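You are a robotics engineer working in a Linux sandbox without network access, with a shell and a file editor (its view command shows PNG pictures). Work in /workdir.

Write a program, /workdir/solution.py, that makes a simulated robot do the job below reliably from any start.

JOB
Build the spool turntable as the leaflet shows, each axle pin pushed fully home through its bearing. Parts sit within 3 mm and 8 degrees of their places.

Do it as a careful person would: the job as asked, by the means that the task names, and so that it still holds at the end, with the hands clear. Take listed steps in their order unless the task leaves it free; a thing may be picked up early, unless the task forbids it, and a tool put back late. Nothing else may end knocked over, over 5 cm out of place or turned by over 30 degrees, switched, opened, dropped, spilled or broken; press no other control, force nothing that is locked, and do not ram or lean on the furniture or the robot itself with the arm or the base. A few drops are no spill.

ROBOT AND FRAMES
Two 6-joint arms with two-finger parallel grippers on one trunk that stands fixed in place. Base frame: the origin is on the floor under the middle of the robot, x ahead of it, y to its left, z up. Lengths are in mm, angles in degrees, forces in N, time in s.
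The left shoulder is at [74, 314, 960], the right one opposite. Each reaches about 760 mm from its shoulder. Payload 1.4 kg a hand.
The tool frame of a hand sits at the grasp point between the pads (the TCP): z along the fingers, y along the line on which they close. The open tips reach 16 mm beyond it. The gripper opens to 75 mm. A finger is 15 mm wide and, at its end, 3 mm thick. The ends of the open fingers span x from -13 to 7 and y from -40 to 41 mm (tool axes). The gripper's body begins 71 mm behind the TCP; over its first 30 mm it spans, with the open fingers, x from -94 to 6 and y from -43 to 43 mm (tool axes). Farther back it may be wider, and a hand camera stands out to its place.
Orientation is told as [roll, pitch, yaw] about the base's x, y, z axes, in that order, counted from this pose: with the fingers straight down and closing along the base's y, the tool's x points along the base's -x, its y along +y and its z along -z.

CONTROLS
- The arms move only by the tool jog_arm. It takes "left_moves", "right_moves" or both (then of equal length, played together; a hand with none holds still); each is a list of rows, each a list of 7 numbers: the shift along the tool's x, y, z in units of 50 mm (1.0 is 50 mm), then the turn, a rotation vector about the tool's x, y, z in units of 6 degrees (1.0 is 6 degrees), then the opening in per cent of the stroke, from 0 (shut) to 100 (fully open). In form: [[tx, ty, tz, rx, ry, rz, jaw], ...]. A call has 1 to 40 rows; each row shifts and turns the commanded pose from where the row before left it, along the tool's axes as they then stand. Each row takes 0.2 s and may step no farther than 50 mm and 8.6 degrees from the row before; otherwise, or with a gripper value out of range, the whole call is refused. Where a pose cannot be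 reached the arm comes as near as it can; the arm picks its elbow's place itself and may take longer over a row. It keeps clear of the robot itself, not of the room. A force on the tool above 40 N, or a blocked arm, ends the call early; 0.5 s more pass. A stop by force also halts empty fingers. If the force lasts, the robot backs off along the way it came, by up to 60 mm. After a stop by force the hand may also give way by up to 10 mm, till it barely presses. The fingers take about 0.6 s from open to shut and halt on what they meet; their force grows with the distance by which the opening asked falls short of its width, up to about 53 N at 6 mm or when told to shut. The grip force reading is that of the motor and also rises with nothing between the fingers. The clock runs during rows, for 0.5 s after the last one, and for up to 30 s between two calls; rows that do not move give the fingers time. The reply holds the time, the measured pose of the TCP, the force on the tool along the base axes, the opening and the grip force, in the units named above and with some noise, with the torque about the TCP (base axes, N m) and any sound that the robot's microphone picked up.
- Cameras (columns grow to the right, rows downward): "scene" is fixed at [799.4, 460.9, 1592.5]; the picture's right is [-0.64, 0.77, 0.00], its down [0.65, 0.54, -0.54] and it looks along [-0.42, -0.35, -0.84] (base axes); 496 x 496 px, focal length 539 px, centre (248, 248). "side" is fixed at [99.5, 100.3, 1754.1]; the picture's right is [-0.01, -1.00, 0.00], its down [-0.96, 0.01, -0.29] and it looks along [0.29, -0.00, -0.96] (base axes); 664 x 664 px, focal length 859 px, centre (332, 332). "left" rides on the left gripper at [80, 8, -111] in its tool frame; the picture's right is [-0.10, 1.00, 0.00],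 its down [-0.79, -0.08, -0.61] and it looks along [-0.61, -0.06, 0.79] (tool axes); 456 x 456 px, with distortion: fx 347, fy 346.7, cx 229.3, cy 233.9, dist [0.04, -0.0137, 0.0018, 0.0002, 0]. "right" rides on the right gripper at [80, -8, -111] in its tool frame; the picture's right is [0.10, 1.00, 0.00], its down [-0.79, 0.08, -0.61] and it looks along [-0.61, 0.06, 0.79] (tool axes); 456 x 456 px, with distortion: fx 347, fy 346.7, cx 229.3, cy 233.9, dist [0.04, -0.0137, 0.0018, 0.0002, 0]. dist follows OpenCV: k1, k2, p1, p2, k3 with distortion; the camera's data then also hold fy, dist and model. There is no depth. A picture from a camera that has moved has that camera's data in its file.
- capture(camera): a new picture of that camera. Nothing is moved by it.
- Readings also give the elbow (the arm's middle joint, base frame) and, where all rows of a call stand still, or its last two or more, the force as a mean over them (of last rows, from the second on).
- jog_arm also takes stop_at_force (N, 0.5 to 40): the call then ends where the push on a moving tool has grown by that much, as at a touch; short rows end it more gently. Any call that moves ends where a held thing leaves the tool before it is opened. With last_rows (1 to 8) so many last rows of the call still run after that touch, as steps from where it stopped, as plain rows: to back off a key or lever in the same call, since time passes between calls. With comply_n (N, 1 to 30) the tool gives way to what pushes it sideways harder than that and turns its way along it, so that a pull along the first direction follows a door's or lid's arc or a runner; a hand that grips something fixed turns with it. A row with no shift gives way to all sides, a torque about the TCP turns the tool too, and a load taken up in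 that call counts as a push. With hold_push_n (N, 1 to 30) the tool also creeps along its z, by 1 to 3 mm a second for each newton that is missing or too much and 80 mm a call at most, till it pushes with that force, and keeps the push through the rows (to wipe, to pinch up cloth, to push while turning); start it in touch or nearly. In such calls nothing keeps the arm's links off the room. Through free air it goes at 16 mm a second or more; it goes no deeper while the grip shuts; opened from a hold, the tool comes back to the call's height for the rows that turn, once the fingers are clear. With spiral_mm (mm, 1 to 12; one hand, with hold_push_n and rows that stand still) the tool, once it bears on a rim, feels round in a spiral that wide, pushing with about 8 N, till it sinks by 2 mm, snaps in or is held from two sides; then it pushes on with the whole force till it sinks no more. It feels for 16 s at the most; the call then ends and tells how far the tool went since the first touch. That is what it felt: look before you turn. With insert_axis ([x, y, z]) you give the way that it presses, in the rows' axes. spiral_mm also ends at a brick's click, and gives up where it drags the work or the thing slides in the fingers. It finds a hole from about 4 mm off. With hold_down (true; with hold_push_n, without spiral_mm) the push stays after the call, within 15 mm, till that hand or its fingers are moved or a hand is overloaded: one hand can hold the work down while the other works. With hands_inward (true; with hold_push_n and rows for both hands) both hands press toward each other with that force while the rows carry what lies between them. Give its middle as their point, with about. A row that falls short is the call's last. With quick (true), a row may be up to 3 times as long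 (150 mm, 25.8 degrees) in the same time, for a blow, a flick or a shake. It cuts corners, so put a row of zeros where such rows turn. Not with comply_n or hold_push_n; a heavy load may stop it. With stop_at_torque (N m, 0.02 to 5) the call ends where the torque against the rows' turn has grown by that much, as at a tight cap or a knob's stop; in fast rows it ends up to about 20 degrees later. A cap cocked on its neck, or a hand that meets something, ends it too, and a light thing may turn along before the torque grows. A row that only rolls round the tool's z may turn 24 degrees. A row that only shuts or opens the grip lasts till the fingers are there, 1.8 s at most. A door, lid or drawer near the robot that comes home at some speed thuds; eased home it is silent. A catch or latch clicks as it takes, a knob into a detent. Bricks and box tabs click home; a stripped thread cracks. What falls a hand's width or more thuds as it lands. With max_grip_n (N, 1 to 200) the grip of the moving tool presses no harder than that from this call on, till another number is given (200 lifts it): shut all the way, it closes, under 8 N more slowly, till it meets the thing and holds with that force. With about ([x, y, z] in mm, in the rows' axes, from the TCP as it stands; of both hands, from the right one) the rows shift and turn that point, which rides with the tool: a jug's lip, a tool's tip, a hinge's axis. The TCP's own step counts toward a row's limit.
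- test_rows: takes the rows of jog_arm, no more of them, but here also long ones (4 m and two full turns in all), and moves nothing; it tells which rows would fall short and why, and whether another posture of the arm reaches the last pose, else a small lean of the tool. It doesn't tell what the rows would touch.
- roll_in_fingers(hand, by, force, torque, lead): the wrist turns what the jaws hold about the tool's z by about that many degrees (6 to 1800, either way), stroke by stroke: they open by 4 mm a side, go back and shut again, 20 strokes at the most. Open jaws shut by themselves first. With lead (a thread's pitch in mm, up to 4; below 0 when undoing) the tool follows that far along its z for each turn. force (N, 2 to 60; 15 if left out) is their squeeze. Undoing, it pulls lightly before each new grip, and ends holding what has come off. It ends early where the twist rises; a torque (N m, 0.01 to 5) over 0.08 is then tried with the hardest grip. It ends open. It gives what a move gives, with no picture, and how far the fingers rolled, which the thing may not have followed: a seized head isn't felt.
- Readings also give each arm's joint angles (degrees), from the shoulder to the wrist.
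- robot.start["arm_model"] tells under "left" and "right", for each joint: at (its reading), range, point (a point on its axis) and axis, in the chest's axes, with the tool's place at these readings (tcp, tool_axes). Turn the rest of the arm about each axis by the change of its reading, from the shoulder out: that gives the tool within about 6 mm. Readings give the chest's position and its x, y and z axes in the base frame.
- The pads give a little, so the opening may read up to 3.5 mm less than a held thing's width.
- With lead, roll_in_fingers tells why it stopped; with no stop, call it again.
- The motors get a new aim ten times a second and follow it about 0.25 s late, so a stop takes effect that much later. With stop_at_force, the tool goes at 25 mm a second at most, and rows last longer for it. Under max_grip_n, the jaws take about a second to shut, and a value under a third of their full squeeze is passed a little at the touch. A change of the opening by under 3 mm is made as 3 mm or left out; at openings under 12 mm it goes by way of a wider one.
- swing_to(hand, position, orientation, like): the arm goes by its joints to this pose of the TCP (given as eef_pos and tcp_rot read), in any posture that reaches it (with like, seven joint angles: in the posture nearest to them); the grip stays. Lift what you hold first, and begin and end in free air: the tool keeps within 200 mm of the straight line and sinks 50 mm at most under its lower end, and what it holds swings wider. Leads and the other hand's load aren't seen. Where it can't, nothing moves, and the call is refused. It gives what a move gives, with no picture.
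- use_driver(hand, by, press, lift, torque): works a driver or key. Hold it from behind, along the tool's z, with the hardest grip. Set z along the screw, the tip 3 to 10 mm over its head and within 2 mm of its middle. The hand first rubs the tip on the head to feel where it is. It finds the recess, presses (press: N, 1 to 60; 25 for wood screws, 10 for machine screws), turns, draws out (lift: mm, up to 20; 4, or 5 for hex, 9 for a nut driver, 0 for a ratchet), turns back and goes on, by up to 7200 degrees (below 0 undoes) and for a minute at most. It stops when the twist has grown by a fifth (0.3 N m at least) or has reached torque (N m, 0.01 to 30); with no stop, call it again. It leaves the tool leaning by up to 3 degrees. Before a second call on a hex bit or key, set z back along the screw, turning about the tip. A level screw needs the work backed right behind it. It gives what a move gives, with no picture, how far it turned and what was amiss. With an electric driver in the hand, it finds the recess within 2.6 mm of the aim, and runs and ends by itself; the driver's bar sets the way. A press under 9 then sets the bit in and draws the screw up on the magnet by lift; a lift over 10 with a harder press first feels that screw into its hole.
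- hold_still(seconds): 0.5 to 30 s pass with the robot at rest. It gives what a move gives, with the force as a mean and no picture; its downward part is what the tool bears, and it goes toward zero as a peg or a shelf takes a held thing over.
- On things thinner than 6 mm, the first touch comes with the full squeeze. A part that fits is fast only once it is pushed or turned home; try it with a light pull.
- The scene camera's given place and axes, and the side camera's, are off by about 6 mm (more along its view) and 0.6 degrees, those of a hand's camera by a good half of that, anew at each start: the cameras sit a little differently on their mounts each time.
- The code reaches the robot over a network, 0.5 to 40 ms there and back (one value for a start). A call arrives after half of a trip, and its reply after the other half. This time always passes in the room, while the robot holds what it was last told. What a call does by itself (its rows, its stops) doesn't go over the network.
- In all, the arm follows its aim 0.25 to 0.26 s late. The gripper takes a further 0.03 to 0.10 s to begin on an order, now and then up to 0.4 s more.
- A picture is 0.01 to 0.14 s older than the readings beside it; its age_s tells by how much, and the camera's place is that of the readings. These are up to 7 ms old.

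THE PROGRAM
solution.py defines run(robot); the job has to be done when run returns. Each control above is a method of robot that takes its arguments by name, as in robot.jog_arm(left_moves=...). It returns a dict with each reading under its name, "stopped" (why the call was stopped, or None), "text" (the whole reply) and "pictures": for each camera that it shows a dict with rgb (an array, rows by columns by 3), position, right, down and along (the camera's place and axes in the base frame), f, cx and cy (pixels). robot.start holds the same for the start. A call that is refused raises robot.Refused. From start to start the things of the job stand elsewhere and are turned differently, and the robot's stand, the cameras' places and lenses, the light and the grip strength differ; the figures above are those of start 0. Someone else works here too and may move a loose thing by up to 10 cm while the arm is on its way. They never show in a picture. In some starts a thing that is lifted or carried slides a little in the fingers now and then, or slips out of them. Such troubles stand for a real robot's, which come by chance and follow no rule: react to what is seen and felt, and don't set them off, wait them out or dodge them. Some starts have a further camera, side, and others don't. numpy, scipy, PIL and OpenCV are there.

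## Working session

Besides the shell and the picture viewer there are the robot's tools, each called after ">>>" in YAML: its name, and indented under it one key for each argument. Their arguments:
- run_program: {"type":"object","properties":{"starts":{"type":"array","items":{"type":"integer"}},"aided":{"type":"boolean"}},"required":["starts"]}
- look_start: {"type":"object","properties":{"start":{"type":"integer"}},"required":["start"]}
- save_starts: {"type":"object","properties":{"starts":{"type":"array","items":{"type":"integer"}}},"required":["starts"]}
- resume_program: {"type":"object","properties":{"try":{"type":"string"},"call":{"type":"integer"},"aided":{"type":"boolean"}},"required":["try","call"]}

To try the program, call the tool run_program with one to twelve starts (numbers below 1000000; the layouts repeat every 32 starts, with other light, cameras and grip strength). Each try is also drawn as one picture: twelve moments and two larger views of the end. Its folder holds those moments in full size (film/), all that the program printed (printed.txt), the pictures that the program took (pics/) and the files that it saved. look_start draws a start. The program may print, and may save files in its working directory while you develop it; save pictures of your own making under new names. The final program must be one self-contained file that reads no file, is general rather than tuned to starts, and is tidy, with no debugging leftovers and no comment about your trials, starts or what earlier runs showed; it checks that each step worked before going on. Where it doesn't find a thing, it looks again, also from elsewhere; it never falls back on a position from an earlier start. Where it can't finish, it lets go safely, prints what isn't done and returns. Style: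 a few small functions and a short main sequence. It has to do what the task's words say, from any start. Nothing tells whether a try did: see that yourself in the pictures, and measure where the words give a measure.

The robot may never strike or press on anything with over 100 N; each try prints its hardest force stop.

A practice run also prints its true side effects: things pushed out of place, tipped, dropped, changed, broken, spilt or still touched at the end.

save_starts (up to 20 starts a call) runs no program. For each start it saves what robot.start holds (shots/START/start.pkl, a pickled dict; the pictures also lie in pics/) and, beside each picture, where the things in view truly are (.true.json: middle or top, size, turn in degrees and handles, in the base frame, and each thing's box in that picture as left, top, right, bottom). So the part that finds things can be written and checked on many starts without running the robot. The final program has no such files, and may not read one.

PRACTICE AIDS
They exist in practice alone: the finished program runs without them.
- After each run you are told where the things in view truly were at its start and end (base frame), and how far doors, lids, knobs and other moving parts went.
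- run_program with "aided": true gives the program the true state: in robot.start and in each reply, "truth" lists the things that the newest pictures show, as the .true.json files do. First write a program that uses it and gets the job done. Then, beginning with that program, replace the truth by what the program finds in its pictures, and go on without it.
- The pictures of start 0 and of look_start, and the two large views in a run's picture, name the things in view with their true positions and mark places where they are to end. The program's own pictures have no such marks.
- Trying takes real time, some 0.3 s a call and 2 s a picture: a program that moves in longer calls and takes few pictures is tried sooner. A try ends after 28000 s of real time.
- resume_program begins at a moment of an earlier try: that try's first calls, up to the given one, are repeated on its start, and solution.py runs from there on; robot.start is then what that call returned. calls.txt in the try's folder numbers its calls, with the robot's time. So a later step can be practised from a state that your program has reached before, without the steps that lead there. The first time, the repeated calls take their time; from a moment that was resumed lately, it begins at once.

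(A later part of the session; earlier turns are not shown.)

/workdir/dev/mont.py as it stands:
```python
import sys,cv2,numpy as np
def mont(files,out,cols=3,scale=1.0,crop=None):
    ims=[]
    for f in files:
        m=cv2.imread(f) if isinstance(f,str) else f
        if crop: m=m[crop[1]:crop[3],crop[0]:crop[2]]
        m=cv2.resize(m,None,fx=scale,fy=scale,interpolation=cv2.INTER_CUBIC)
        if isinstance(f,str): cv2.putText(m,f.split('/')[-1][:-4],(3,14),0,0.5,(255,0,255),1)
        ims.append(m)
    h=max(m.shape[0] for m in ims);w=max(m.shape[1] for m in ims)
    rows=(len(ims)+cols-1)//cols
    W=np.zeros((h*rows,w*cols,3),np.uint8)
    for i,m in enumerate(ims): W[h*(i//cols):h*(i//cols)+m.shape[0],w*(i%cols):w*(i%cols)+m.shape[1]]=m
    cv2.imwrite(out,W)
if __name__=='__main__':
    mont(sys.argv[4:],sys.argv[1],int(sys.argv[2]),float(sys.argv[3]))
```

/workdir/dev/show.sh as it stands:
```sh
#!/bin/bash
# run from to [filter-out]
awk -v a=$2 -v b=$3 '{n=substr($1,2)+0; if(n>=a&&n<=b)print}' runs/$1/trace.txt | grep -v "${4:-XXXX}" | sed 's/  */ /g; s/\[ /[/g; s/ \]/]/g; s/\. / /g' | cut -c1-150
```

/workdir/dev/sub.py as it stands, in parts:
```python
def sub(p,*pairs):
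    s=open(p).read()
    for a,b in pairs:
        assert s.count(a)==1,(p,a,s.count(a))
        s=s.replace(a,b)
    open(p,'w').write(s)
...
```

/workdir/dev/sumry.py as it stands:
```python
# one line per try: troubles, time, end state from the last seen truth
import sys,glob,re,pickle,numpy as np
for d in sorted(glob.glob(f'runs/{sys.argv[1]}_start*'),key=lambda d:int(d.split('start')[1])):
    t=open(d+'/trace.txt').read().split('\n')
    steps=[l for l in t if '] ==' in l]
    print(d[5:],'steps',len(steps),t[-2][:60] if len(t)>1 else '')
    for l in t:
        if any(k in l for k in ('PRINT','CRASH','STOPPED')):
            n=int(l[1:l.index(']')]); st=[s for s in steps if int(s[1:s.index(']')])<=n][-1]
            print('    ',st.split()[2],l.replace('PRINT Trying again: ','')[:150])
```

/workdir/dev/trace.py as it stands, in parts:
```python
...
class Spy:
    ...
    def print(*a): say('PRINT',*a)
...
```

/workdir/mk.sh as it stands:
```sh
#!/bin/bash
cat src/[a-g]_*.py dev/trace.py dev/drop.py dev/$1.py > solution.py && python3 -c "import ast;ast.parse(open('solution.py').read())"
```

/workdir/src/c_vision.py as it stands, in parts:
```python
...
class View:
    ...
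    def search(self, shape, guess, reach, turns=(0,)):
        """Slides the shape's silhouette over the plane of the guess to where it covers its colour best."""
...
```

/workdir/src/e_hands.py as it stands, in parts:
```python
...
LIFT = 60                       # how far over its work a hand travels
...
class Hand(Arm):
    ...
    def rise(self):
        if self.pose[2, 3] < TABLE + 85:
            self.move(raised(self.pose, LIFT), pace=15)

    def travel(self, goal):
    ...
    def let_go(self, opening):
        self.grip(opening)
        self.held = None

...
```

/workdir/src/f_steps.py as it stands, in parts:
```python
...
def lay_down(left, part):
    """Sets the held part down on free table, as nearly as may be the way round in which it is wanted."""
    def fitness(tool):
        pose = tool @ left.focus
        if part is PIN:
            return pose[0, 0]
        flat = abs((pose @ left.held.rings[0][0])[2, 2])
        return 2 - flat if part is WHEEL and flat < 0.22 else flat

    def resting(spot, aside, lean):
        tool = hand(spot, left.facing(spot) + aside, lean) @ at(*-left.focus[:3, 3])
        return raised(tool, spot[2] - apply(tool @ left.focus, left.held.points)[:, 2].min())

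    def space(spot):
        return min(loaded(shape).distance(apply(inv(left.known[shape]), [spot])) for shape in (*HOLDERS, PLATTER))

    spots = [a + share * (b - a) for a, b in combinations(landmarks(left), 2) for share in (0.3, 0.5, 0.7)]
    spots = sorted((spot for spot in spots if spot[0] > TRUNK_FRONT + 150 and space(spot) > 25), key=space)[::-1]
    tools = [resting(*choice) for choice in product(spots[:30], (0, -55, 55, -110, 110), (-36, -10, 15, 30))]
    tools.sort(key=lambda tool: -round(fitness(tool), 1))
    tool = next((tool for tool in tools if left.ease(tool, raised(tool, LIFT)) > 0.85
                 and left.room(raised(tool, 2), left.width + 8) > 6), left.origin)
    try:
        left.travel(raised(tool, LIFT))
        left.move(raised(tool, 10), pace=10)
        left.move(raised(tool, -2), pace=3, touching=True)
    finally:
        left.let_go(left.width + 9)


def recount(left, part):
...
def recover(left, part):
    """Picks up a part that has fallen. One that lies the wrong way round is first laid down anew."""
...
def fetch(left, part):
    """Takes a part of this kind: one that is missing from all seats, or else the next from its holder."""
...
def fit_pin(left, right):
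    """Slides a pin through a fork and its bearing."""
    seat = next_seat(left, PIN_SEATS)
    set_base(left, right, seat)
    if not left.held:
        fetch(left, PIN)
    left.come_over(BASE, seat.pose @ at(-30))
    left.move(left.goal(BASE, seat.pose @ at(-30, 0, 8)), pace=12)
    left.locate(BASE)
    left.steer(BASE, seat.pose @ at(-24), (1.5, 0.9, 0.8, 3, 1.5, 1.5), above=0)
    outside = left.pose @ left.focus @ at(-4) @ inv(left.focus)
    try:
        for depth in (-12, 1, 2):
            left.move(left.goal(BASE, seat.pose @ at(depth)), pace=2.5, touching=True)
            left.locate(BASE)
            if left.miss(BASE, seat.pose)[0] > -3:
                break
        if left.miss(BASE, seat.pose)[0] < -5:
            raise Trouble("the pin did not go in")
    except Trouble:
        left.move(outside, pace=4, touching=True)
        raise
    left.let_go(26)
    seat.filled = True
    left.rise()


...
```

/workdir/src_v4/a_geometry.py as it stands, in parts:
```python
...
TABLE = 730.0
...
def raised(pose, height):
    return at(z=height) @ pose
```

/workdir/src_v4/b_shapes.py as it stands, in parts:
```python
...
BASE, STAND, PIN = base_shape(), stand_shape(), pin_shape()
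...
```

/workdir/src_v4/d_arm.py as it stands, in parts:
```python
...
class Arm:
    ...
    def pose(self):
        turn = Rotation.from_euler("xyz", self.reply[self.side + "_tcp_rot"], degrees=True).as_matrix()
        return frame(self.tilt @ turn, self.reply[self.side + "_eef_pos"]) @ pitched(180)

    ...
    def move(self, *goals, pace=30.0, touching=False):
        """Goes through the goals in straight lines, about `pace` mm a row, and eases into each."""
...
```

View /tmp/m.png

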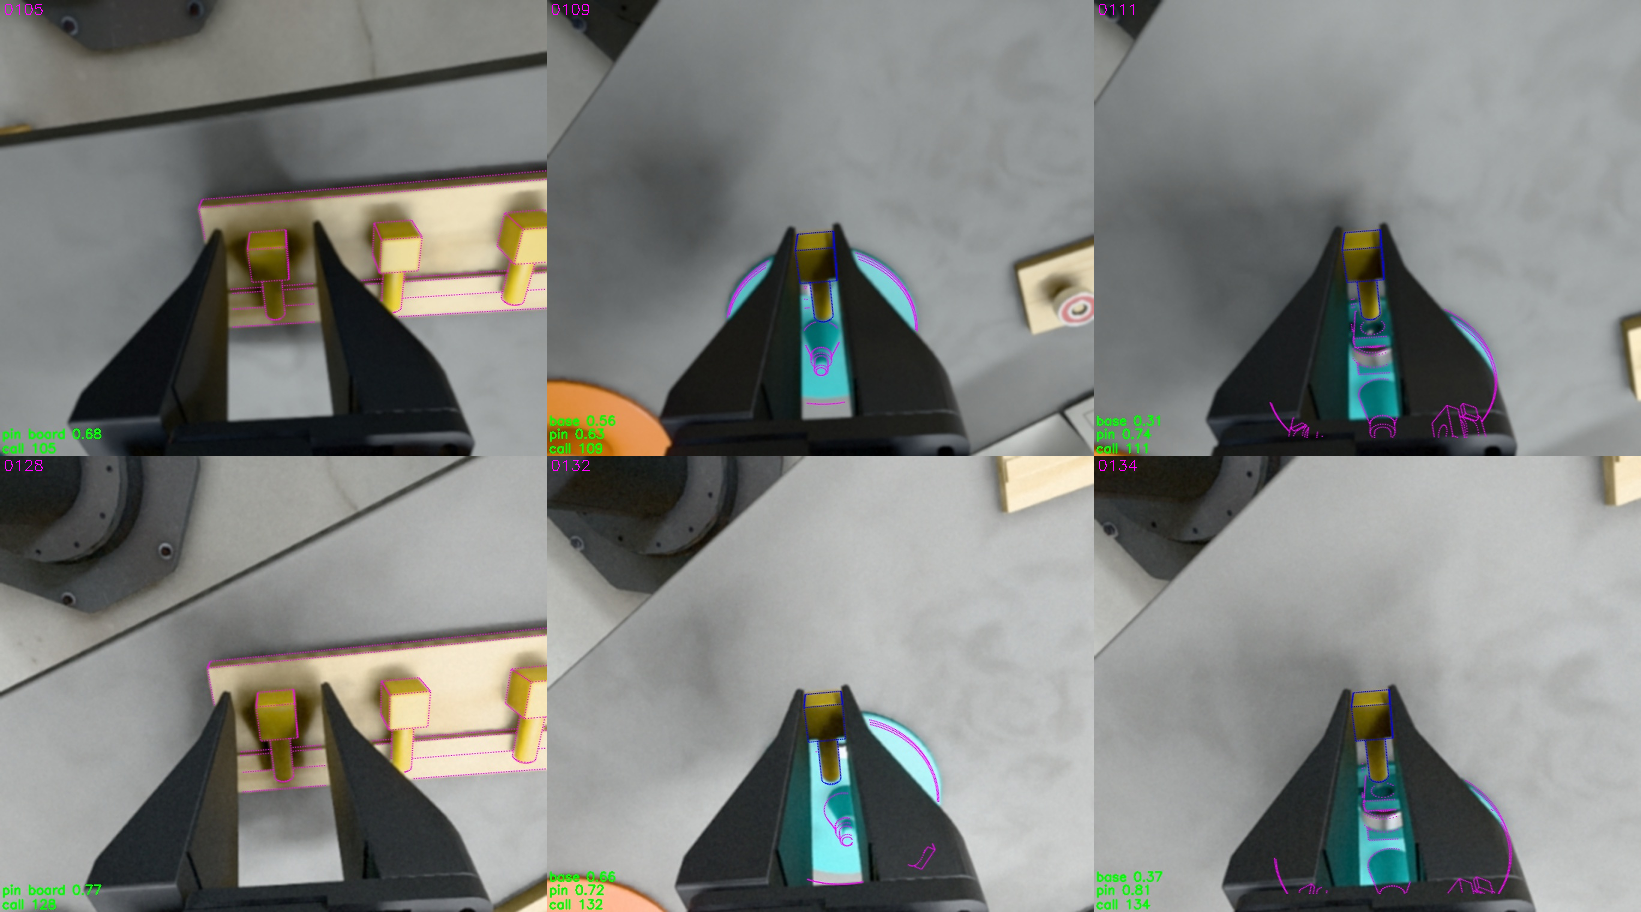

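```bash
cd /workdir && python3 - <<'E'
import glob,re
for d in sorted(glob.glob('runs/0[12][0-9]_start*')):
    if int(d[5:8])<18: continue
    try: t=open(d+'/trace.txt').read().split('\n')
    except: continue
    out=[];i=0
    for i,l in enumerate(t):
        if "= fetch ['left', 'pin']" in l:
            lean=None;qs=[];held=False
            for m in t[i+1:]:
                if 'steered' in m and lean is None: lean=re.search(r'lean (\d+)',m).group(1)
                if 'held pin' in m: held=True
                if held and 'track base' in m: qs.append(float(re.search(r'q([\d.]+)',m).group(1)))
                if 'letgo' in m or 'PRINT' in m or '= fetch' in m: break
            if lean and int(lean)<28: out.append((lean,min(qs) if qs else None,m[m.index(']')+1:][:30].strip()))
    if out: print(d[5:],out)
E
for r in 3414 3421; do n=$(grep INJECT runs/025_start$r/trace.txt | sed 's/\[\([0-9]*\)\].*/\1/'); ./dev/show.sh 025_start$r $n $((n+14)) "nudge"; echo; done
```

```text
[331] INJECTED DROP of platter at [522 -280 864.]
[331] PRINT Trying again: injected drop.
[332] grip right 0 -> 0.0 43.3
[332] = take_platter ['left', 'right']
[334] grip right 75 -> 74.8 0.1
[336] track platter q0.79 [529.1 -280.6 730.3 -0 0.1 0.2] moved [0.8 -0.4 0.3 -0 0.1 -0.]
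[338] track platter q0.68 [529.6 -280.3 730.2 0.1 -0.1 0.2] moved [0.3 0.2 -0.1 0.1 -0.1 -0.]
[341] track platter q0.67 [529.4 -280.3 730.5 0 -0 0.2] moved [-0.1 0.1 0.3 0 -0 -0.]
[341] steered [1 -0.3 0.8 -0.2 0.1 0.] lean 15 j3 83
[342] grip right 0 -> 49.8 55.8
[343] = watch_base ['left']
[344] grip left 0 -> 0.0 1.5

[313] INJECTED DROP of platter at [428 -72 831.]
[313] PRINT Trying again: injected drop.
[314] grip right 0 -> 0.0 38.8
[314] = take_platter ['left', 'right']
[316] grip right 75 -> 74.8 0.0
[318] track platter q0.70 [426 -125.9 733.1 -0.1 0.1 0.2] moved [4.9 30.7 -0.5 -0.1 0.1 0.]
[320] track platter q0.78 [425 -124.4 733.7 0 0.1 0.2] moved [-1.3 1.3 0.6 0 0.1 0.]
[322] track platter q0.69 [424.5 -123.1 733.1 0.2 -0 0.2] moved [-0.6 1.3 -0.6 0.2 -0 -0.]
[324] track platter q0.69 [425.1 -124.1 733.2 0 -0.1 0.2] moved [0.6 -0.9 0.1 0 -0.1 -0.]
[324] steered [-1.1 0.7 0.2 0.2 0.1 -0.1] lean 15 j3 108
[325] grip right 0 -> 49.9 50.5
[326] = watch_base ['left']
[327] grip left 0 -> 0.0 28.5
Traceback (most recent call last):
  File "<stdin>", line 15, in <module>
ValueError: substring not found
```

```bash
cd /workdir && python3 - <<'E'
import glob,re
for d in sorted(glob.glob('runs/0[12][0-9]_start*')):
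    if int(d[5:8])<18: continue
    try: t=open(d+'/trace.txt').read().split('\n')
    except: continue
    out=[];i=0
    for i,l in enumerate(t):
        if "= fetch ['left', 'pin']" in l:
            lean=None;qs=[];held=False
            for m in t[i+1:]:
                if 'steered' in m and lean is None: lean=re.search(r'lean (\d+)',m).group(1)
                if 'held pin' in m: held=True
                if held and 'track base' in m: qs.append(float(re.search(r'q([\d.]+)',m).group(1)))
                if 'letgo' in m or 'PRINT' in m or '= fetch' in m: break
            if lean: out.append((int(lean),min(qs) if qs else None)+(() if 'letgo' in m else (m[6:40].strip(),)))
    if out: print(d[5:],out)
E
```

```text
018_start1 [(30, 0.72), (30, 0.7), (30, 0.71)]
018_start2 [(30, 0.72), (30, 0.72), (30, 0.67)]
018_start3 [(30, 0.69, 'PRINT Trying again: the pin did no'), (30, 0.51), (30, 0.66)]
018_start4 [(31, 0.6), (30, 0.53), (30, 0.59)]
018_start6 [(30, 0.76), (30, 0.74), (30, 0.71)]
018_start7 [(30, 0.67), (30, 0.66), (30, 0.66)]
019_start10027 [(30, 0.72), (30, 0.71), (30, 0.68)]
019_start1005 [(30, 0.69), (30, 0.69), (30, 0.65)]
019_start2021 [(30, 0.7), (30, 0.68), (30, 0.67)]
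019_start3018 [(30, 0.69), (30, 0.67), (30, 0.66, 'PRINT Trying again: the left hand')]
019_start4012 [(29, 0.73), (30, 0.68), (30, 0.7)]
019_start5001 [(29, 0.73), (30, 0.7), (30, 0.7)]
019_start6015 [(30, 0.75), (30, 0.77), (30, 0.73)]
019_start7028 [(29, 0.7), (30, 0.7), (30, 0.66)]
019_start9035 [(30, 0.74), (30, 0.74), (30, 0.7)]
020_start3208 [(30, 0.75), (29, 0.74), (30, 0.73)]
020_start3214 [(30, 0.77), (30, 0.74), (30, 0.74)]
020_start3215 [(30, 0.73), (30, 0.73), (30, 0.71)]
020_start3216 [(30, 0.7), (30, 0.67), (30, 0.71)]
020_start3217 [(30, 0.77), (30, 0.75), (30, 0.76)]
020_start3218 [(29, 0.72), (30, 0.72), (30, 0.67)]
020_start3221 [(30, 0.68), (30, 0.69), (30, 0.65)]
020_start3224 [(29, 0.69), (30, 0.72), (29, 0.69)]
020_start3225 [(30, 0.81), (30, 0.81), (30, 0.8)]
021_start3200 [(30, None, "fetch ['left', 'pin']"), (30, None, "fetch ['left', 'pin']")]
021_start3203 [(30, None, "fetch ['left', 'pin']"), (30, None, "fetch ['left', 'pin']"), (30, None, "fetch ['left', 'flat bearing']")]
021_start3230 [(30, None, '')]
023_start3219 [(0, None, "fetch ['left', 'pin']"), (5, None, '')]
023_start3226 [(30, None, "fetch ['left', 'pin']"), (30, None, '')]
023_start3230 [(30, None, "fetch ['left', 'pin']"), (29, None, '')]
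023_start3233 [(30, None, "fetch ['left', 'pin']"), (30, None, '')]
024_start3300 [(30, 0.82), (30, None, 'PRINT Trying again: injected drop.'), (29, 0.8), (30, 0.79)]
024_start3302 [(30, 0.79), (30, None, 'PRINT Trying again: injected drop.'), (28, 0.79), (30, 0.78)]
024_start3322 [(30, 0.62), (30, None, 'PRINT Trying again: injected drop.'), (42, 0.63), (30, 0.63)]
024_start3324 [(30, 0.68), (30, None, 'PRINT Trying again: injected drop.'), (29, 0.7), (30, 0.66)]
025_start3411 [(5, 0.31, 'PRINT Trying again: the base is no')]
025_start3414 [(29, 0.72), (29, 0.72), (30, 0.71)]
025_start3415 [(10, 0.37, 'PRINT Trying again: the base is no')]
025_start3419 [(30, 0.66), (30, 0.67), (30, 0.69)]
025_start3421 [(30, 0.78), (30, 0.78), (30, 0.76)]
025_start3422 [(30, 0.79), (30, 0.77), (30, 0.76)]
```

```bash
cd /workdir && python3 - <<'E'
exec(open('dev/sub.py').read())
sub('src/e_hands.py',
('''        if self.pose[2, 3] < TABLE + 85:
            self.move(raised(self.pose, LIFT), pace=15)
''','''        height = min(LIFT, TABLE + 100 - self.pose[2, 3])
        if height > 25:
            self.move(raised(self.pose, height), pace=15)
'''))
sub('src/f_steps.py',
('(0, -55, 55, -110, 110), (-36, -10, 15, 30))]','(0, -55, 55, -110, 110), (-36, -10, 3, 15, 30))]'),
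('-round(fitness(tool), 1))','-round(20 * fitness(tool)))'),
('''        left.let_go(left.width + 9)
''','''        left.let_go(left.width + 9)
    left.rise()
'''),
('''        fetch(left, PIN)
    left.come_over''','''        fetch(left, PIN)
    if left.focus[2, 0] < 0.38:    # held so steeply that the fingers would hide the fork
        lay_down(left, PIN)
        recover(left, PIN)
    left.come_over'''))
E
./mk.sh m4
```

```text
(no output)
```

>>> run_program:
  starts: [3443,3447,3301,3322,3326,3450]
  aided: true

```text
start 3443: the program ran to its end; ended at 1003 s after 465 calls; force stops 0; side effects: none; picture: runs/026_start3443/film.png
truly, at the start (base frame, mm): teal turntable base middle [344.0, 65.0, 748.0], turned 122.0 degrees; skate bearing middle [532.0, 249.0, 750.0], turned -166.0 degrees; yellow axle pin middle [303.0, 315.0, 745.0], turned -93.0 degrees; skate bearing middle [517.0, 206.0, 750.0], turned -166.0 degrees; yellow axle pin middle [301.0, 269.0, 745.0], turned -93.0 degrees; skate bearing middle [501.0, 163.0, 750.0], turned -167.0 degrees; yellow axle pin middle [298.0, 223.0, 745.0], turned -93.0 degrees; skate bearing middle [486.0, 121.0, 751.0], turned -110.0 degrees; orange spool platter middle [370.0, -216.0, 746.0], turned 168.0 degrees; pin board middle [300.0, 269.0, 736.0], turned -93.0 degrees; bearing stand middle [509.0, 185.0, 741.0], turned -110.0 degrees; turntable leaflet middle [679.0, 285.0, 863.0], turned -90.0 degrees; red scrap tray middle [460.0, 620.0, 741.0], turned -90.0 degrees
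truly, at the end (base frame, mm): teal turntable base middle [405.0, 11.0, 748.0], turned -68.0 degrees; skate bearing middle [368.0, 39.0, 746.0], turned 52.0 degrees; yellow axle pin middle [453.0, 31.0, 747.0], turned 113.0 degrees; skate bearing middle [447.0, 29.0, 746.0], turned -67.0 degrees; yellow axle pin middle [363.0, 44.0, 747.0], turned -128.0 degrees; skate bearing middle [398.0, -34.0, 746.0], turned -8.0 degrees; yellow axle pin middle [397.0, -41.0, 746.0], turned -8.0 degrees; skate bearing middle [404.0, 11.0, 761.0], turned 134.0 degrees; orange spool platter middle [404.0, 11.0, 774.0], turned -165.0 degrees; pin board middle [300.0, 269.0, 736.0], turned -93.0 degrees; bearing stand middle [507.0, 187.0, 741.0], turned -111.0 degrees; red scrap tray middle [460.0, 620.0, 741.0], turned -90.0 degrees; turntable leaflet middle [679.0, 285.0, 863.0], turned -90.0 degrees

start 3447: the program ran to its end; ended at 1032 s after 479 calls; force stops 0; side effects: none; picture: runs/026_start3447/film.png
truly, at the start (base frame, mm): teal turntable base middle [401.0, 114.0, 748.0], turned 158.0 degrees; skate bearing middle [438.0, 407.0, 750.0], turned -124.0 degrees; yellow axle pin middle [327.0, 367.0, 745.0], turned -109.0 degrees; skate bearing middle [455.0, 365.0, 750.0], turned -124.0 degrees; yellow axle pin middle [312.0, 324.0, 745.0], turned -109.0 degrees; skate bearing middle [472.0, 322.0, 750.0], turned -125.0 degrees; yellow axle pin middle [297.0, 280.0, 745.0], turned -109.0 degrees; skate bearing middle [489.0, 281.0, 751.0], turned -68.0 degrees; orange spool platter middle [392.0, -134.0, 746.0], turned -65.0 degrees; pin board middle [311.0, 324.0, 736.0], turned -109.0 degrees; bearing stand middle [463.0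, 344.0, 741.0], turned -68.0 degrees; red scrap tray middle [460.0, 670.0, 741.0], turned -90.0 degrees; turntable leaflet middle [679.0, 335.0, 863.0], turned -90.0 degrees
truly, at the end (base frame, mm): teal turntable base middle [408.0, 91.0, 748.0], turned -65.0 degrees; skate bearing middle [371.0, 118.0, 747.0], turned 55.0 degrees; yellow axle pin middle [457.0, 113.0, 746.0], turned 123.0 degrees; skate bearing middle [450.0, 110.0, 746.0], turned -65.0 degrees; yellow axle pin middle [365.0, 122.0, 746.0], turned -122.0 degrees; skate bearing middle [404.0, 45.0, 746.0], turned 174.0 degrees; yellow axle pin middle [403.0, 39.0, 747.0], turned -5.0 degrees; skate bearing middle [408.0, 91.0, 761.0], turned -144.0 degrees; orange spool platter middle [408.0, 91.0, 774.0], turned -43.0 degrees; pin board middle [311.0, 324.0, 736.0], turned -109.0 degrees; bearing stand middle [462.0, 344.0, 741.0], turned -68.0 degrees; red scrap tray middle [460.0, 670.0, 741.0], turned -90.0 degrees; turntable leaflet middle [679.0, 335.0, 863.0], turned -90.0 degrees

start 3301: the program crashed; ended at 1536 s after 512 calls; force stops 0; side effects: tt pin0 on the floor; picture: runs/026_start3301/film.png
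truly, at the start (base frame, mm): teal turntable base middle [492.0, -71.0, 748.0], turned 126.0 degrees; skate bearing middle [637.0, 228.0, 750.0], turned -147.0 degrees; yellow axle pin middle [458.0, 224.0, 745.0], turned -108.0 degrees; skate bearing middle [635.0, 183.0, 750.0], turned -148.0 degrees; yellow axle pin middle [444.0, 181.0, 745.0], turned -108.0 degrees; skate bearing middle [634.0, 137.0, 750.0], turned -148.0 degrees; yellow axle pin middle [429.0, 137.0, 745.0], turned -108.0 degrees; skate bearing middle [633.0, 93.0, 751.0], turned -92.0 degrees; orange spool platter middle [508.0, -286.0, 746.0], turned -157.0 degrees; pin board middle [443.0, 181.0, 736.0], turned -108.0 degrees; bearing stand middle [635.0, 161.0, 741.0], turned -92.0 degrees; turntable leaflet middle [779.0, 185.0, 863.0], turned -90.0 degrees
truly, at the end (base frame, mm): teal turntable base middle [409.0, 9.0, 748.0], turned 49.0 degrees; skate bearing middle [400.0, -36.0, 747.0], turned -11.0 degrees; yellow axle pin middle [517.0, 221.0, 7.0], turned 6.0 degrees; skate bearing middle [374.0, 39.0, 747.0], turned 49.0 degrees; yellow axle pin middle [444.0, 181.0, 745.0], turned -108.0 degrees; skate bearing middle [452.0, 24.0, 746.0], turned -71.0 degrees; yellow axle pin middle [459.0, 27.0, 747.0], turned 109.0 degrees; skate bearing middle [633.0, 93.0, 751.0], turned -92.0 degrees; orange spool platter middle [508.0, -286.0, 746.0], turned -157.0 degrees; pin board middle [443.0, 181.0, 736.0], turned -108.0 degrees; bearing stand middle [635.0, 161.0, 741.0], turned -92.0 degrees; turntable leaflet middle [779.0, 185.0, 863.0], turned -90.0 degrees
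Traceback (most recent call last):
  File "solution.py", line 1430, in run
    _run(robot)
    ~~~~^^^^^^^
  File "solution.py", line 1273, in run
    if not attempt(step, left, right):
           ~~~~~~~^^^^^^^^^^^^^^^^^^^
  File "solution.py", line 1318, in g
    try: r=f(*a,**k)
           ~^^^^^^^^
  File "solution.py", line 1263, in attempt
    step(left, right)
    ~~~~^^^^^^^^^^^^^
  File "solution.py", line 1131, in fit_pins
    fit_pin(left, right)
    ~~~~~~~^^^^^^^^^^^^^
  File "solution.py", line 1103, in fit_pin
    fetch(left, PIN)
    ~~~~~^^^^^^^^^^^
  File "solution.py", line 1318, in g
    try: r=f(*a,**k)
           ~^^^^^^^^
  File "solution.py", line 1318, in g
    try: r=f(*a,**k)
           ~^^^^^^^^
  File "solution.py", line 1035, in fetch
    return recover(left, part)
  File "solution.py", line 1318, in g
    try: r=f(*a,**k)
           ~^^^^^^^^
  File "solution.py", line 1011, in recover
    shape = find_stray(left, part, start)
  File "solution.py", line 1393, in find_stray
    _fs(*a)
    ~~~^^^^
  File "solution.py", line 1390, in _fs
    if len(HUNTS)>=2: raise RuntimeError('dev: hunts used up')
                      ^^^^^^^^^^^^^^^^^^^^^^^^^^^^^^^^^^^^^^^^
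RuntimeError: dev: hunts used up

start 3322: the program crashed; ended at 498 s after 177 calls; force stops 0; side effects: none; picture: runs/026_start3322/film.png
truly, at the start (base frame, mm): teal turntable base middle [533.0, 36.0, 748.0], turned -61.0 degrees; skate bearing middle [588.0, 336.0, 750.0], turned -136.0 degrees; yellow axle pin middle [453.0, 343.0, 745.0], turned -76.0 degrees; skate bearing middle [596.0, 290.0, 750.0], turned -137.0 degrees; yellow axle pin middle [464.0, 299.0, 745.0], turned -76.0 degrees; skate bearing middle [603.0, 245.0, 750.0], turned -138.0 degrees; yellow axle pin middle [476.0, 254.0, 745.0], turned -76.0 degrees; skate bearing middle [610.0, 202.0, 751.0], turned -81.0 degrees; orange spool platter middle [572.0, -215.0, 746.0], turned -58.0 degrees; pin board middle [464.0, 299.0, 736.0], turned -76.0 degrees; bearing stand middle [599.0, 269.0, 741.0], turned -81.0 degrees
truly, at the end (base frame, mm): teal turntable base middle [451.0, 49.0, 748.0], turned -62.0 degrees; skate bearing middle [588.0, 336.0, 750.0], turned 46.0 degrees; yellow axle pin middle [453.0, 343.0, 745.0], turned -76.0 degrees; skate bearing middle [711.0, 229.0, 733.0], turned 54.0 degrees; yellow axle pin middle [464.0, 299.0, 745.0], turned -76.0 degrees; skate bearing middle [412.0, 73.0, 747.0], turned 58.0 degrees; yellow axle pin middle [476.0, 254.0, 745.0], turned -76.0 degrees; skate bearing middle [610.0, 202.0, 751.0], turned -81.0 degrees; orange spool platter middle [572.0, -215.0, 746.0], turned -58.0 degrees; pin board middle [464.0, 299.0, 736.0], turned -76.0 degrees; bearing stand middle [599.0, 269.0, 741.0], turned -81.0 degrees
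Traceback (most recent call last):
  File "solution.py", line 1430, in run
    _run(robot)
    ~~~~^^^^^^^
  File "solution.py", line 1273, in run
    if not attempt(step, left, right):
           ~~~~~~~^^^^^^^^^^^^^^^^^^^
  File "solution.py", line 1318, in g
    try: r=f(*a,**k)
           ~^^^^^^^^
  File "solution.py", line 1263, in attempt
    step(left, right)
    ~~~~^^^^^^^^^^^^^
  File "solution.py", line 1079, in fit_wheels
    fit_wheel(left, right)
    ~~~~~~~~~^^^^^^^^^^^^^
  File "solution.py", line 1060, in fit_wheel
    fetch(left, WHEEL)
    ~~~~~^^^^^^^^^^^^^
  File "solution.py", line 1318, in g
    try: r=f(*a,**k)
           ~^^^^^^^^
  File "solution.py", line 1318, in g
    try: r=f(*a,**k)
           ~^^^^^^^^
  File "solution.py", line 1035, in fetch
    return recover(left, part)
  File "solution.py", line 1318, in g
    try: r=f(*a,**k)
           ~^^^^^^^^
  File "solution.py", line 1011, in recover
    shape = find_stray(left, part, start)
  File "solution.py", line 1393, in find_stray
    _fs(*a)
    ~~~^^^^
  File "solution.py", line 1390, in _fs
    if len(HUNTS)>=2: raise RuntimeError('dev: hunts used up')
                      ^^^^^^^^^^^^^^^^^^^^^^^^^^^^^^^^^^^^^^^^
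RuntimeError: dev: hunts used up

start 3326: the program ran to its end; ended at 994 s after 452 calls; force stops 0; side effects: none; picture: runs/026_start3326/film.png
truly, at the start (base frame, mm): teal turntable base middle [497.0, 52.0, 748.0], turned 167.0 degrees; skate bearing middle [494.0, 354.0, 750.0], turned -129.0 degrees; yellow axle pin middle [364.0, 241.0, 745.0], turned -101.0 degrees; skate bearing middle [508.0, 310.0, 750.0], turned -129.0 degrees; yellow axle pin middle [355.0, 195.0, 745.0], turned -101.0 degrees; skate bearing middle [522.0, 266.0, 750.0], turned -130.0 degrees; yellow axle pin middle [347.0, 150.0, 745.0], turned -101.0 degrees; skate bearing middle [535.0, 224.0, 751.0], turned -73.0 degrees; orange spool platter middle [515.0, -203.0, 746.0], turned 105.0 degrees; pin board middle [355.0, 196.0, 736.0], turned -101.0 degrees; red scrap tray middle [510.0, 620.0, 741.0], turned -90.0 degrees; blue silicone sock middle [470.0, 750.0, 744.0], turned -90.0 degrees; bearing stand middle [515.0, 289.0, 741.0], turned -73.0 degrees; winder leaflet middle [731.0, -140.0, 863.0], turned 90.0 degrees
truly, at the end (base frame, mm): teal turntable base middle [433.0, 37.0, 748.0], turned -64.0 degrees; skate bearing middle [474.0, 56.0, 746.0], turned -65.0 degrees; yellow axle pin middle [480.0, 60.0, 747.0], turned 97.0 degrees; skate bearing middle [395.0, 63.0, 746.0], turned -124.0 degrees; yellow axle pin middle [389.0, 67.0, 747.0], turned -125.0 degrees; skate bearing middle [429.0, -9.0, 746.0], turned -4.0 degrees; yellow axle pin middle [428.0, -16.0, 746.0], turned -6.0 degrees; skate bearing middle [432.0, 37.0, 761.0], turned -117.0 degrees; orange spool platter middle [432.0, 37.0, 774.0], turned 135.0 degrees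; pin board middle [355.0, 196.0, 736.0], turned -101.0 degrees; bearing stand middle [512.0, 290.0, 741.0], turned -74.0 degrees; red scrap tray middle [510.0, 620.0, 741.0], turned -90.0 degrees

start 3450: the program crashed; ended at 1969 s after 615 calls; force stops 0; side effects: tt pin0 on the floor; picture: runs/026_start3450/film.png
truly, at the start (base frame, mm): teal turntable base middle [533.0, 36.0, 748.0], turned -61.0 degrees; skate bearing middle [588.0, 336.0, 750.0], turned -136.0 degrees; yellow axle pin middle [453.0, 343.0, 745.0], turned -76.0 degrees; skate bearing middle [596.0, 290.0, 750.0], turned -137.0 degrees; yellow axle pin middle [464.0, 299.0, 745.0], turned -76.0 degrees; skate bearing middle [603.0, 245.0, 750.0], turned -138.0 degrees; yellow axle pin middle [476.0, 254.0, 745.0], turned -76.0 degrees; skate bearing middle [610.0, 202.0, 751.0], turned -81.0 degrees; orange spool platter middle [572.0, -215.0, 746.0], turned -58.0 degrees; pin board middle [464.0, 299.0, 736.0], turned -76.0 degrees; bearing stand middle [599.0, 269.0, 741.0], turned -81.0 degrees
truly, at the end (base frame, mm): teal turntable base middle [436.0, 31.0, 748.0], turned 55.0 degrees; skate bearing middle [399.0, 57.0, 747.0], turned -125.0 degrees; yellow axle pin middle [265.0, 85.0, 7.0], turned -24.0 degrees; skate bearing middle [478.0, 50.0, 746.0], turned 115.0 degrees; yellow axle pin middle [465.0, 299.0, 745.0], turned -76.0 degrees; skate bearing middle [432.0, -14.0, 747.0], turned 175.0 degrees; yellow axle pin middle [431.0, -22.0, 747.0], turned -9.0 degrees; skate bearing middle [610.0, 202.0, 751.0], turned -81.0 degrees; orange spool platter middle [572.0, -215.0, 746.0], turned -58.0 degrees; pin board middle [464.0,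 299.0, 736.0], turned -76.0 degrees; bearing stand middle [599.0, 269.0, 741.0], turned -81.0 degrees
Traceback (most recent call last):
  File "solution.py", line 1430, in run
    _run(robot)
    ~~~~^^^^^^^
  File "solution.py", line 1273, in run
    if not attempt(step, left, right):
           ~~~~~~~^^^^^^^^^^^^^^^^^^^
  File "solution.py", line 1318, in g
    try: r=f(*a,**k)
           ~^^^^^^^^
  File "solution.py", line 1263, in attempt
    step(left, right)
    ~~~~^^^^^^^^^^^^^
  File "solution.py", line 1131, in fit_pins
    fit_pin(left, right)
    ~~~~~~~^^^^^^^^^^^^^
  File "solution.py", line 1103, in fit_pin
    fetch(left, PIN)
    ~~~~~^^^^^^^^^^^
  File "solution.py", line 1318, in g
    try: r=f(*a,**k)
           ~^^^^^^^^
  File "solution.py", line 1318, in g
    try: r=f(*a,**k)
           ~^^^^^^^^
  File "solution.py", line 1035, in fetch
    return recover(left, part)
  File "solution.py", line 1318, in g
    try: r=f(*a,**k)
           ~^^^^^^^^
  File "solution.py", line 1011, in recover
    shape = find_stray(left, part, start)
  File "solution.py", line 1393, in find_stray
    _fs(*a)
    ~~~^^^^
  File "solution.py", line 1390, in _fs
    if len(HUNTS)>=2: raise RuntimeError('dev: hunts used up')
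                      ^^^^^^^^^^^^^^^^^^^^^^^^^^^^^^^^^^^^^^^^
RuntimeError: dev: hunts used up
```

```bash
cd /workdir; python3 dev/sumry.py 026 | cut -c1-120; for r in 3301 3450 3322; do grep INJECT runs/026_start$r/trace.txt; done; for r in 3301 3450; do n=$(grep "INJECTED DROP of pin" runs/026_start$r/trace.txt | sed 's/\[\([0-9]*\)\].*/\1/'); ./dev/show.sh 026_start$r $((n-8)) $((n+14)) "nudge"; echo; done
```

```text
026_start3301 steps 2 
     fit_wheels [58] injected drop.
     fit_wheels [82] the upright bearing lay the wrong way round.
     fit_wheels [104] the upright bearing lay the wrong way round.
     fit_pins [234] injected drop.
     fit_pins [396] the pin that fell is not to be seen.
     fit_pins [509] the pin that fell is not to be seen.
     fit_pins [512] CRASH Traceback (most recent call last):
026_start3322 steps 1 
     fit_wheels [55] injected drop.
     fit_wheels [119] the upright bearing that fell is not to be seen.
     fit_wheels [174] the upright bearing that fell is not to be seen.
     fit_wheels [177] CRASH Traceback (most recent call last):
026_start3326 steps 4 [452] END 993.6
     fit_wheels [54] injected drop.
     fit_wheels [89] the upright bearing lay the wrong way round.
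     fit_wheels [110] the upright bearing lay the wrong way round.
     fit_pins [228] injected drop.
     fit_pins [251] the pin lay the wrong way round.
     fit_bearing [380] injected drop.
026_start3443 steps 4 [465] END 1002.7
     fit_wheels [20] the base is not where it was.
     fit_wheels [60] the upright bearing did not go into its fork.
     fit_wheels [91] injected drop.
     fit_wheels [113] the upright bearing lay the wrong way round.
     fit_pins [238] injected drop.
     fit_bearing [394] injected drop.
026_start3447 steps 4 [479] END 1031.6
     fit_wheels [24]    STOPPED jog_arm stopped in row 13 (left hand): the held thing left the tool; the commanded pose 
     fit_wheels [25] stopped in row 13 (left hand): the held thing left the tool; the commanded pose is now the measured
     fit_wheels [46] the upright bearing did not go into its fork.
     fit_wheels [72] injected drop.
     fit_wheels [96] the upright bearing lay the wrong way round.
     fit_wheels [120] the upright bearing lay the wrong way round.
     fit_wheels [164]    STOPPED jog_arm stopped in row 12 (left hand): the held thing left the tool; the commanded pose
     fit_wheels [164] stopped in row 12 (left hand): the held thing left the tool; the commanded pose is now the measure
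     fit_pins [169] the upright bearing was in its seat after all.
     fit_pins [241] injected drop.
     fit_bearing [413] injected drop.
026_start3450 steps 2 
     fit_wheels [46] the upright bearing did not go into its fork.
     fit_wheels [71] injected drop.
     fit_pins [177] injected drop.
     fit_pins [339] the pin that fell is not to be seen.
     fit_pins [437] the left hand missed its grip.
     fit_pins [445] the pin that fell cannot be reached.
     fit_pins [612] the pin that fell is not to be seen.
     fit_pins [615] CRASH Traceback (most recent call last):
[58] INJECTED DROP of upright bearing at [456. -17. 846.]
[234] INJECTED DROP of pin at [353.  91. 822.]
[71] INJECTED DROP of upright bearing at [526. 146. 834.]
[177] INJECTED DROP of pin at [358.  92. 820.]
[55] INJECTED DROP of upright bearing at [469.  51. 844.]
[227] track pin board q0.78 [445.6 178.8 731.9 0.1 0 -108.3] moved [0.2 -0.4 0.5 0.1 0 -0.5]
[230] track pin board q0.78 [445.4 178.8 731.7 0.1 0.1 -108.1] moved [0 -0 -0.1 0.1 0.1 0.2]
[230] steered [-0.4 -0.7 -0 0.1 0.2 -0.4] lean 30 j3 126
[231] grip left 0 -> 12.9 51.3
[234] INJECTED DROP of pin at [353 91 822.]
[234] PRINT Trying again: injected drop.
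[235] grip left 0 -> 0.0 39.6
[235] = fetch ['left', 'pin']
[235] = recover ['left', 'pin']
[236] grip left 75 -> 75.1 0.0
[238] track base q0.82 [414.4 0.7 736.4 -2.1 -1 19.8] moved [3 -2.1 2.5 -2.1 -1.1 1.6]
[238] seen_in pin None q0.32
[238] seen_in pin None q0.23
[240] track base q0.74 [413.4 8.4 731.8 0.4 0.2 20.3] moved [3.4 3.9 -2.2 0.4 0.2 0.5]
[240] track pin board q0.85 [446.8 180 732.6 0.1 0.1 -107.3] moved [-1.6 1 0.9 0.1 0.1 0.7]
[240] strays [353 91 730.] 0 [('pin', 0.66, 596.0, 146.0, 748.0, -89.0)]
[242] track bearing stand q0.76 [634.4 159.9 731.9 -0.6 0.8 -91.3] moved [-4.4 -1.9 -2.4 -0.6 0.8 0.2]
[242] track pin board q0.00 [446.6 179.9 732.3 0 0 -107.3] moved [0 0 0 -0 -0 0.]
[242] strays [596 145 748.] 0 []
[244] track bearing stand q0.74 [635.2 157.9 728.8 -0.6 0.3 -92.3] moved [0.3 -0.5 -4.2 -0.6 0.4 -1.1]
[244] track pin board q0.15 [457.9 216.7 718.3 -0.5 -0 -109.1] moved [-38.5 -0.2 -14 -0.5 -0 -1.8]
[244] strays [596 145 748.] -50 []
[246] track bearing stand q0.75 [636.5 153.8 739.5 1.3 -0.3 -91.5] moved [3.3 0.2 9.8 1.3 -0.3 0.9]
[246] track pin board q0.10 [458.4 216.6 718.3 -0 0 -108.3] moved [-38.6 0.3 -14 -0 0 -1.]
[246] strays [596 145 748.] 50 []
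[248] track base q0.79 [411.8 6.1 733.4 -0.2 0.7 20.] moved [-2.8 -0.9 0.4 -0.2 0.7 -0.3]
[248] track pin board q0.76 [446.2 178.8 732.3 -0 -0 -107.8] moved [1.2 -0 0 -0 -0 -0.4]
[248] strays [427 122 732.] 0 [('pin', 0.67, 313.0, 68.0, 750.0, -78.0), ('pin', 0.63, 618.0, 220.0, 753.0, -89.0)]

[169] track pin board q0.81 [463.6 297.8 726.2 -1 0.1 -76.] moved [-0 -1.8 -0.9 -1 0.1 -0.2]
[171] track pin board q0.83 [464.8 298.6 726.4 0.3 -0 -76.1] moved [-0.5 -0.2 0 0.3 -0 -0.]
[173] track pin board q0.82 [464.1 297.5 726.2 -0.1 0 -76.2] moved [0.9 -0.8 -0.1 -0.1 0 -0.2]
[173] steered [1.2 1.2 -0.6 0.1 -0 0.3] lean 30 j3 126
[174] grip left 0 -> 13.0 59.0
[177] INJECTED DROP of pin at [358 92 820.]
[177] PRINT Trying again: injected drop.
[178] grip left 0 -> 0.0 45.0
[178] = fetch ['left', 'pin']
[178] = recover ['left', 'pin']
[179] grip left 75 -> 75.0 0.1
[181] track base q0.80 [439.2 31 730.3 -0.4 0.7 144.] moved [-2.3 -1.1 -2 -0.4 0.7 0.3]
[181] seen_in pin None q0.27
[181] seen_in pin None q0.21
[183] track base q0.75 [437.4 31.8 728.3 -0 -0.1 144.1] moved [0.7 -0.3 -1.2 -0 -0.1 0.1]
[183] strays [358 92 730.] 0 []
[185] track base q0.78 [437.1 30.4 729.1 0 0.1 143.9] moved [-0.5 1.2 0.6 0 0.1 -0.2]
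[185] strays [389 66 730.] 0 []
[187] track base q0.78 [438.7 31.9 729.8 0.1 0.1 144.] moved [-0.5 -2 0.8 0.1 0.1 0.1]
[187] strays [486 -4 730.] 0 []
[189] track bearing stand q0.82 [599.9 268 725.2 -0.3 0.2 -81.2] moved [-0.2 1.4 -3.3 -0.3 0.2 0.2]
[189] track pin board q0.83 [466.3 298.5 726 -0.3 -0 -76.2] moved [-0.5 2.3 -0.3 -0.3 -0 0.1]
[189] strays [478 239 726.] 0 [('pin', 0.61, 569.0, 284.0, 734.0, -87.0)]
[191] track bearing stand q0.82 [600.3 267.6 727.3 0.1 0.1 -81.3] moved [0.1 -0.2 1.2 0.1 0.1 -0.1]
[191] track pin board q0.78 [467.8 297.1 723.6 0.9 0 -76.1] moved [1.8 0.5 -2.7 0.9 0 0.]
[191] strays [569 284 734.] 0 []
```

```bash
cd /workdir && cat > dev/hist.py <<'E'
# history of the true places of things whose name has argv[2], from log.pkl
import sys,pickle
L=pickle.load(open(f'runs/{sys.argv[1]}/log.pkl','rb')); last=None
a,b=(int(x) for x in sys.argv[3:5])
for n,(tag,rep,cmd) in enumerate(L):
    if a<=n<=b and rep.get('truth'):
        c=[(tuple(int(x) for x in t['centre']),t['yaw'],t['tilt']) for t in rep['truth'] if sys.argv[2] in t['name']]
        k=[tuple(x//4 for x in y[0]) for y in c]
        if k!=last and c: print(n,tag,c)
        last=k or last
E
python3 dev/hist.py 026_start3301 axle 228 300 | head -20; echo; python3 dev/hist.py 026_start3450 axle 170 240 | head; echo; python3 dev/hist.py 026_start3322 skate 50 80 | head; python3 dev/mont.py /tmp/m.png 3 0.55 runs/026_start3301/ov/02{38,40,48}.jpg runs/026_start3450/ov/01{81,83,85}.jpg
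```

```text
228 jog_arm [((458, 224, 745), -108.0, 90), ((444, 181, 745), -108.0, 90), ((459, 27, 747), 109.0, 91)]
232 jog_arm [((460, 223, 806), -109.0, 90), ((444, 181, 745), -108.0, 90), ((459, 27, 747), 109.0, 91)]
233 jog_arm [((283, 73, 280), 25.0, 130), ((444, 181, 745), -108.0, 90), ((459, 27, 747), 109.0, 91)]
234 jog_arm [((517, 221, 7), 6.0, 90), ((444, 181, 745), -108.0, 90), ((459, 27, 747), 109.0, 91)]

170 jog_arm [((453, 343, 745), -76.0, 90), ((464, 299, 745), -76.0, 90), ((431, -22, 747), -9.0, 92)]
174 jog_arm [((453, 344, 745), -75.0, 90), ((465, 299, 745), -76.0, 90), ((431, -22, 747), -9.0, 92)]
175 jog_arm [((453, 344, 806), -75.0, 90), ((465, 299, 745), -76.0, 90), ((431, -22, 747), -9.0, 92)]
176 jog_arm [((254, 49, 12), 177.0, 92), ((465, 299, 745), -76.0, 90), ((431, -22, 747), -9.0, 92)]
177 jog_arm [((265, 85, 7), -24.0, 90), ((465, 299, 745), -76.0, 90), ((431, -22, 747), -9.0, 92)]

50 jog_arm [((588, 336, 750), 11.0, 90), ((595, 290, 750), -172.0, 90), ((412, 73, 747), 58.0, 90), ((610, 202, 751), -81.0, 0)]
52 jog_arm [((588, 336, 750), 41.0, 90), ((596, 291, 750), -64.0, 90), ((412, 73, 747), 58.0, 90), ((610, 202, 751), -81.0, 0)]
53 jog_arm [((588, 336, 750), 46.0, 90), ((594, 291, 805), -171.0, 90), ((412, 73, 747), 58.0, 90), ((610, 202, 751), -81.0, 0)]
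54 jog_arm [((588, 336, 750), 46.0, 90), ((685, 191, 741), -151.0, 90), ((412, 73, 747), 58.0, 90), ((610, 202, 751), -81.0, 0)]
55 jog_arm [((588, 336, 750), 46.0, 90), ((711, 229, 733), 54.0, 0), ((412, 73, 747), 58.0, 90), ((610, 202, 751), -81.0, 0)]
```

View /tmp/m.png

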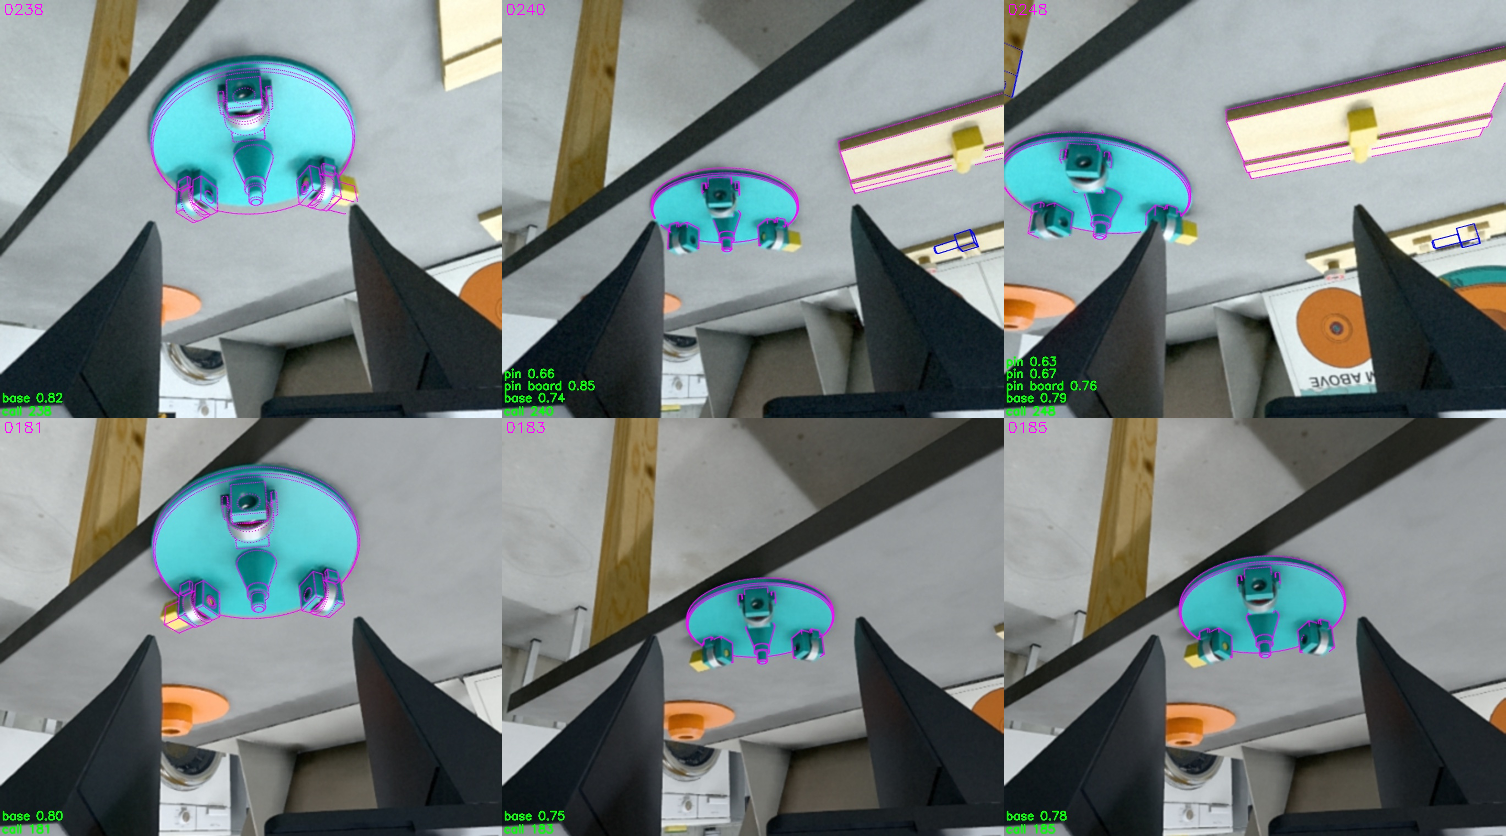

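```bash
cd /workdir && ls shots | tr '\n' ' '; echo; ls shots/0 shots/0/pics; cat dev/tru.py | head -30; cat dev/reach.py | head -40
```

```text
0 1 10 11 12 13 14 15 16 17 18 19 2 20 21 22 23 24 25 26 27 28 29 3 30 31 4 5 6 7 8 9 
shots/0:
pics
start.pkl

shots/0/pics:
000_left.json
000_left.png
000_left.true.json
000_right.json
000_right.png
000_right.true.json
000_scene.json
000_scene.png
000_scene.true.json
000_side.json
000_side.png
000_side.true.json
# print true position of things whenever it changes: run name-fragment
import pickle,sys
L=pickle.load(open(sys.argv[1]+'/log.pkl','rb')); last=None
for n,(k,r,a) in enumerate(L):
    t=[(x['centre'],x['yaw'],x['tilt']) for x in r.get('truth') or [] if sys.argv[2] in x['name']]
    if t and t!=last and k=='cap': print(n,*t,end=' | '); last=t
print()
import sys,json,glob; sys.path.insert(0,'dev')
from lib1 import *
def truth(i):
    T={}
    for f in glob.glob(f'shots/{i}/pics/*.true.json'):
        for t in json.load(open(f))['things']: T[t['name'],tuple(t['centre'])]=t
    return list(T.values())
if __name__=='__main__':
  for i in range(32):
    s=pickle.load(open(f'shots/{i}/start.pkl','rb')); K=Kin(s,'left'); tr=truth(i)
    g=lambda n:(thing(tr,n) or [dict(centre=[0,0,0],yaw=0)])[0]
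    st,bd,ba,pl=g('bearing stand'),g('pin board'),g('teal turntable base'),g('orange spool platter')
    out=[]
    for x in (-68,-22,24,68):
        a=np.radians(st['yaw']); p=np.array([st['centre'][0]+x*np.cos(a),st['centre'][1]+x*np.sin(a),760.])
        hd=st['yaw']+90 if x<60 else np.degrees(np.arctan2(p[1]-300,p[0]-60))
        for th in range(0,60,3):
            q=K.ik(P(p,[0,-th,hd]),[0,30,100,20,90,0])
            if q is not None and q[2]<165 and q[2]>15 and (q>K.rng[:,0]+3).all() and (q<K.rng[:,1]-3).all(): break
        out.append(th)
    print(i,'stand',st['centre'][:2],st['yaw'],out,'board',bd['centre'][:2],bd['yaw'],'base',ba['centre'][:2],'plat',pl['centre'][:2],'tray',g('red scrap tray')['centre'][:2])
  print(K.rng,K.pt,K.ax,K.at)
```

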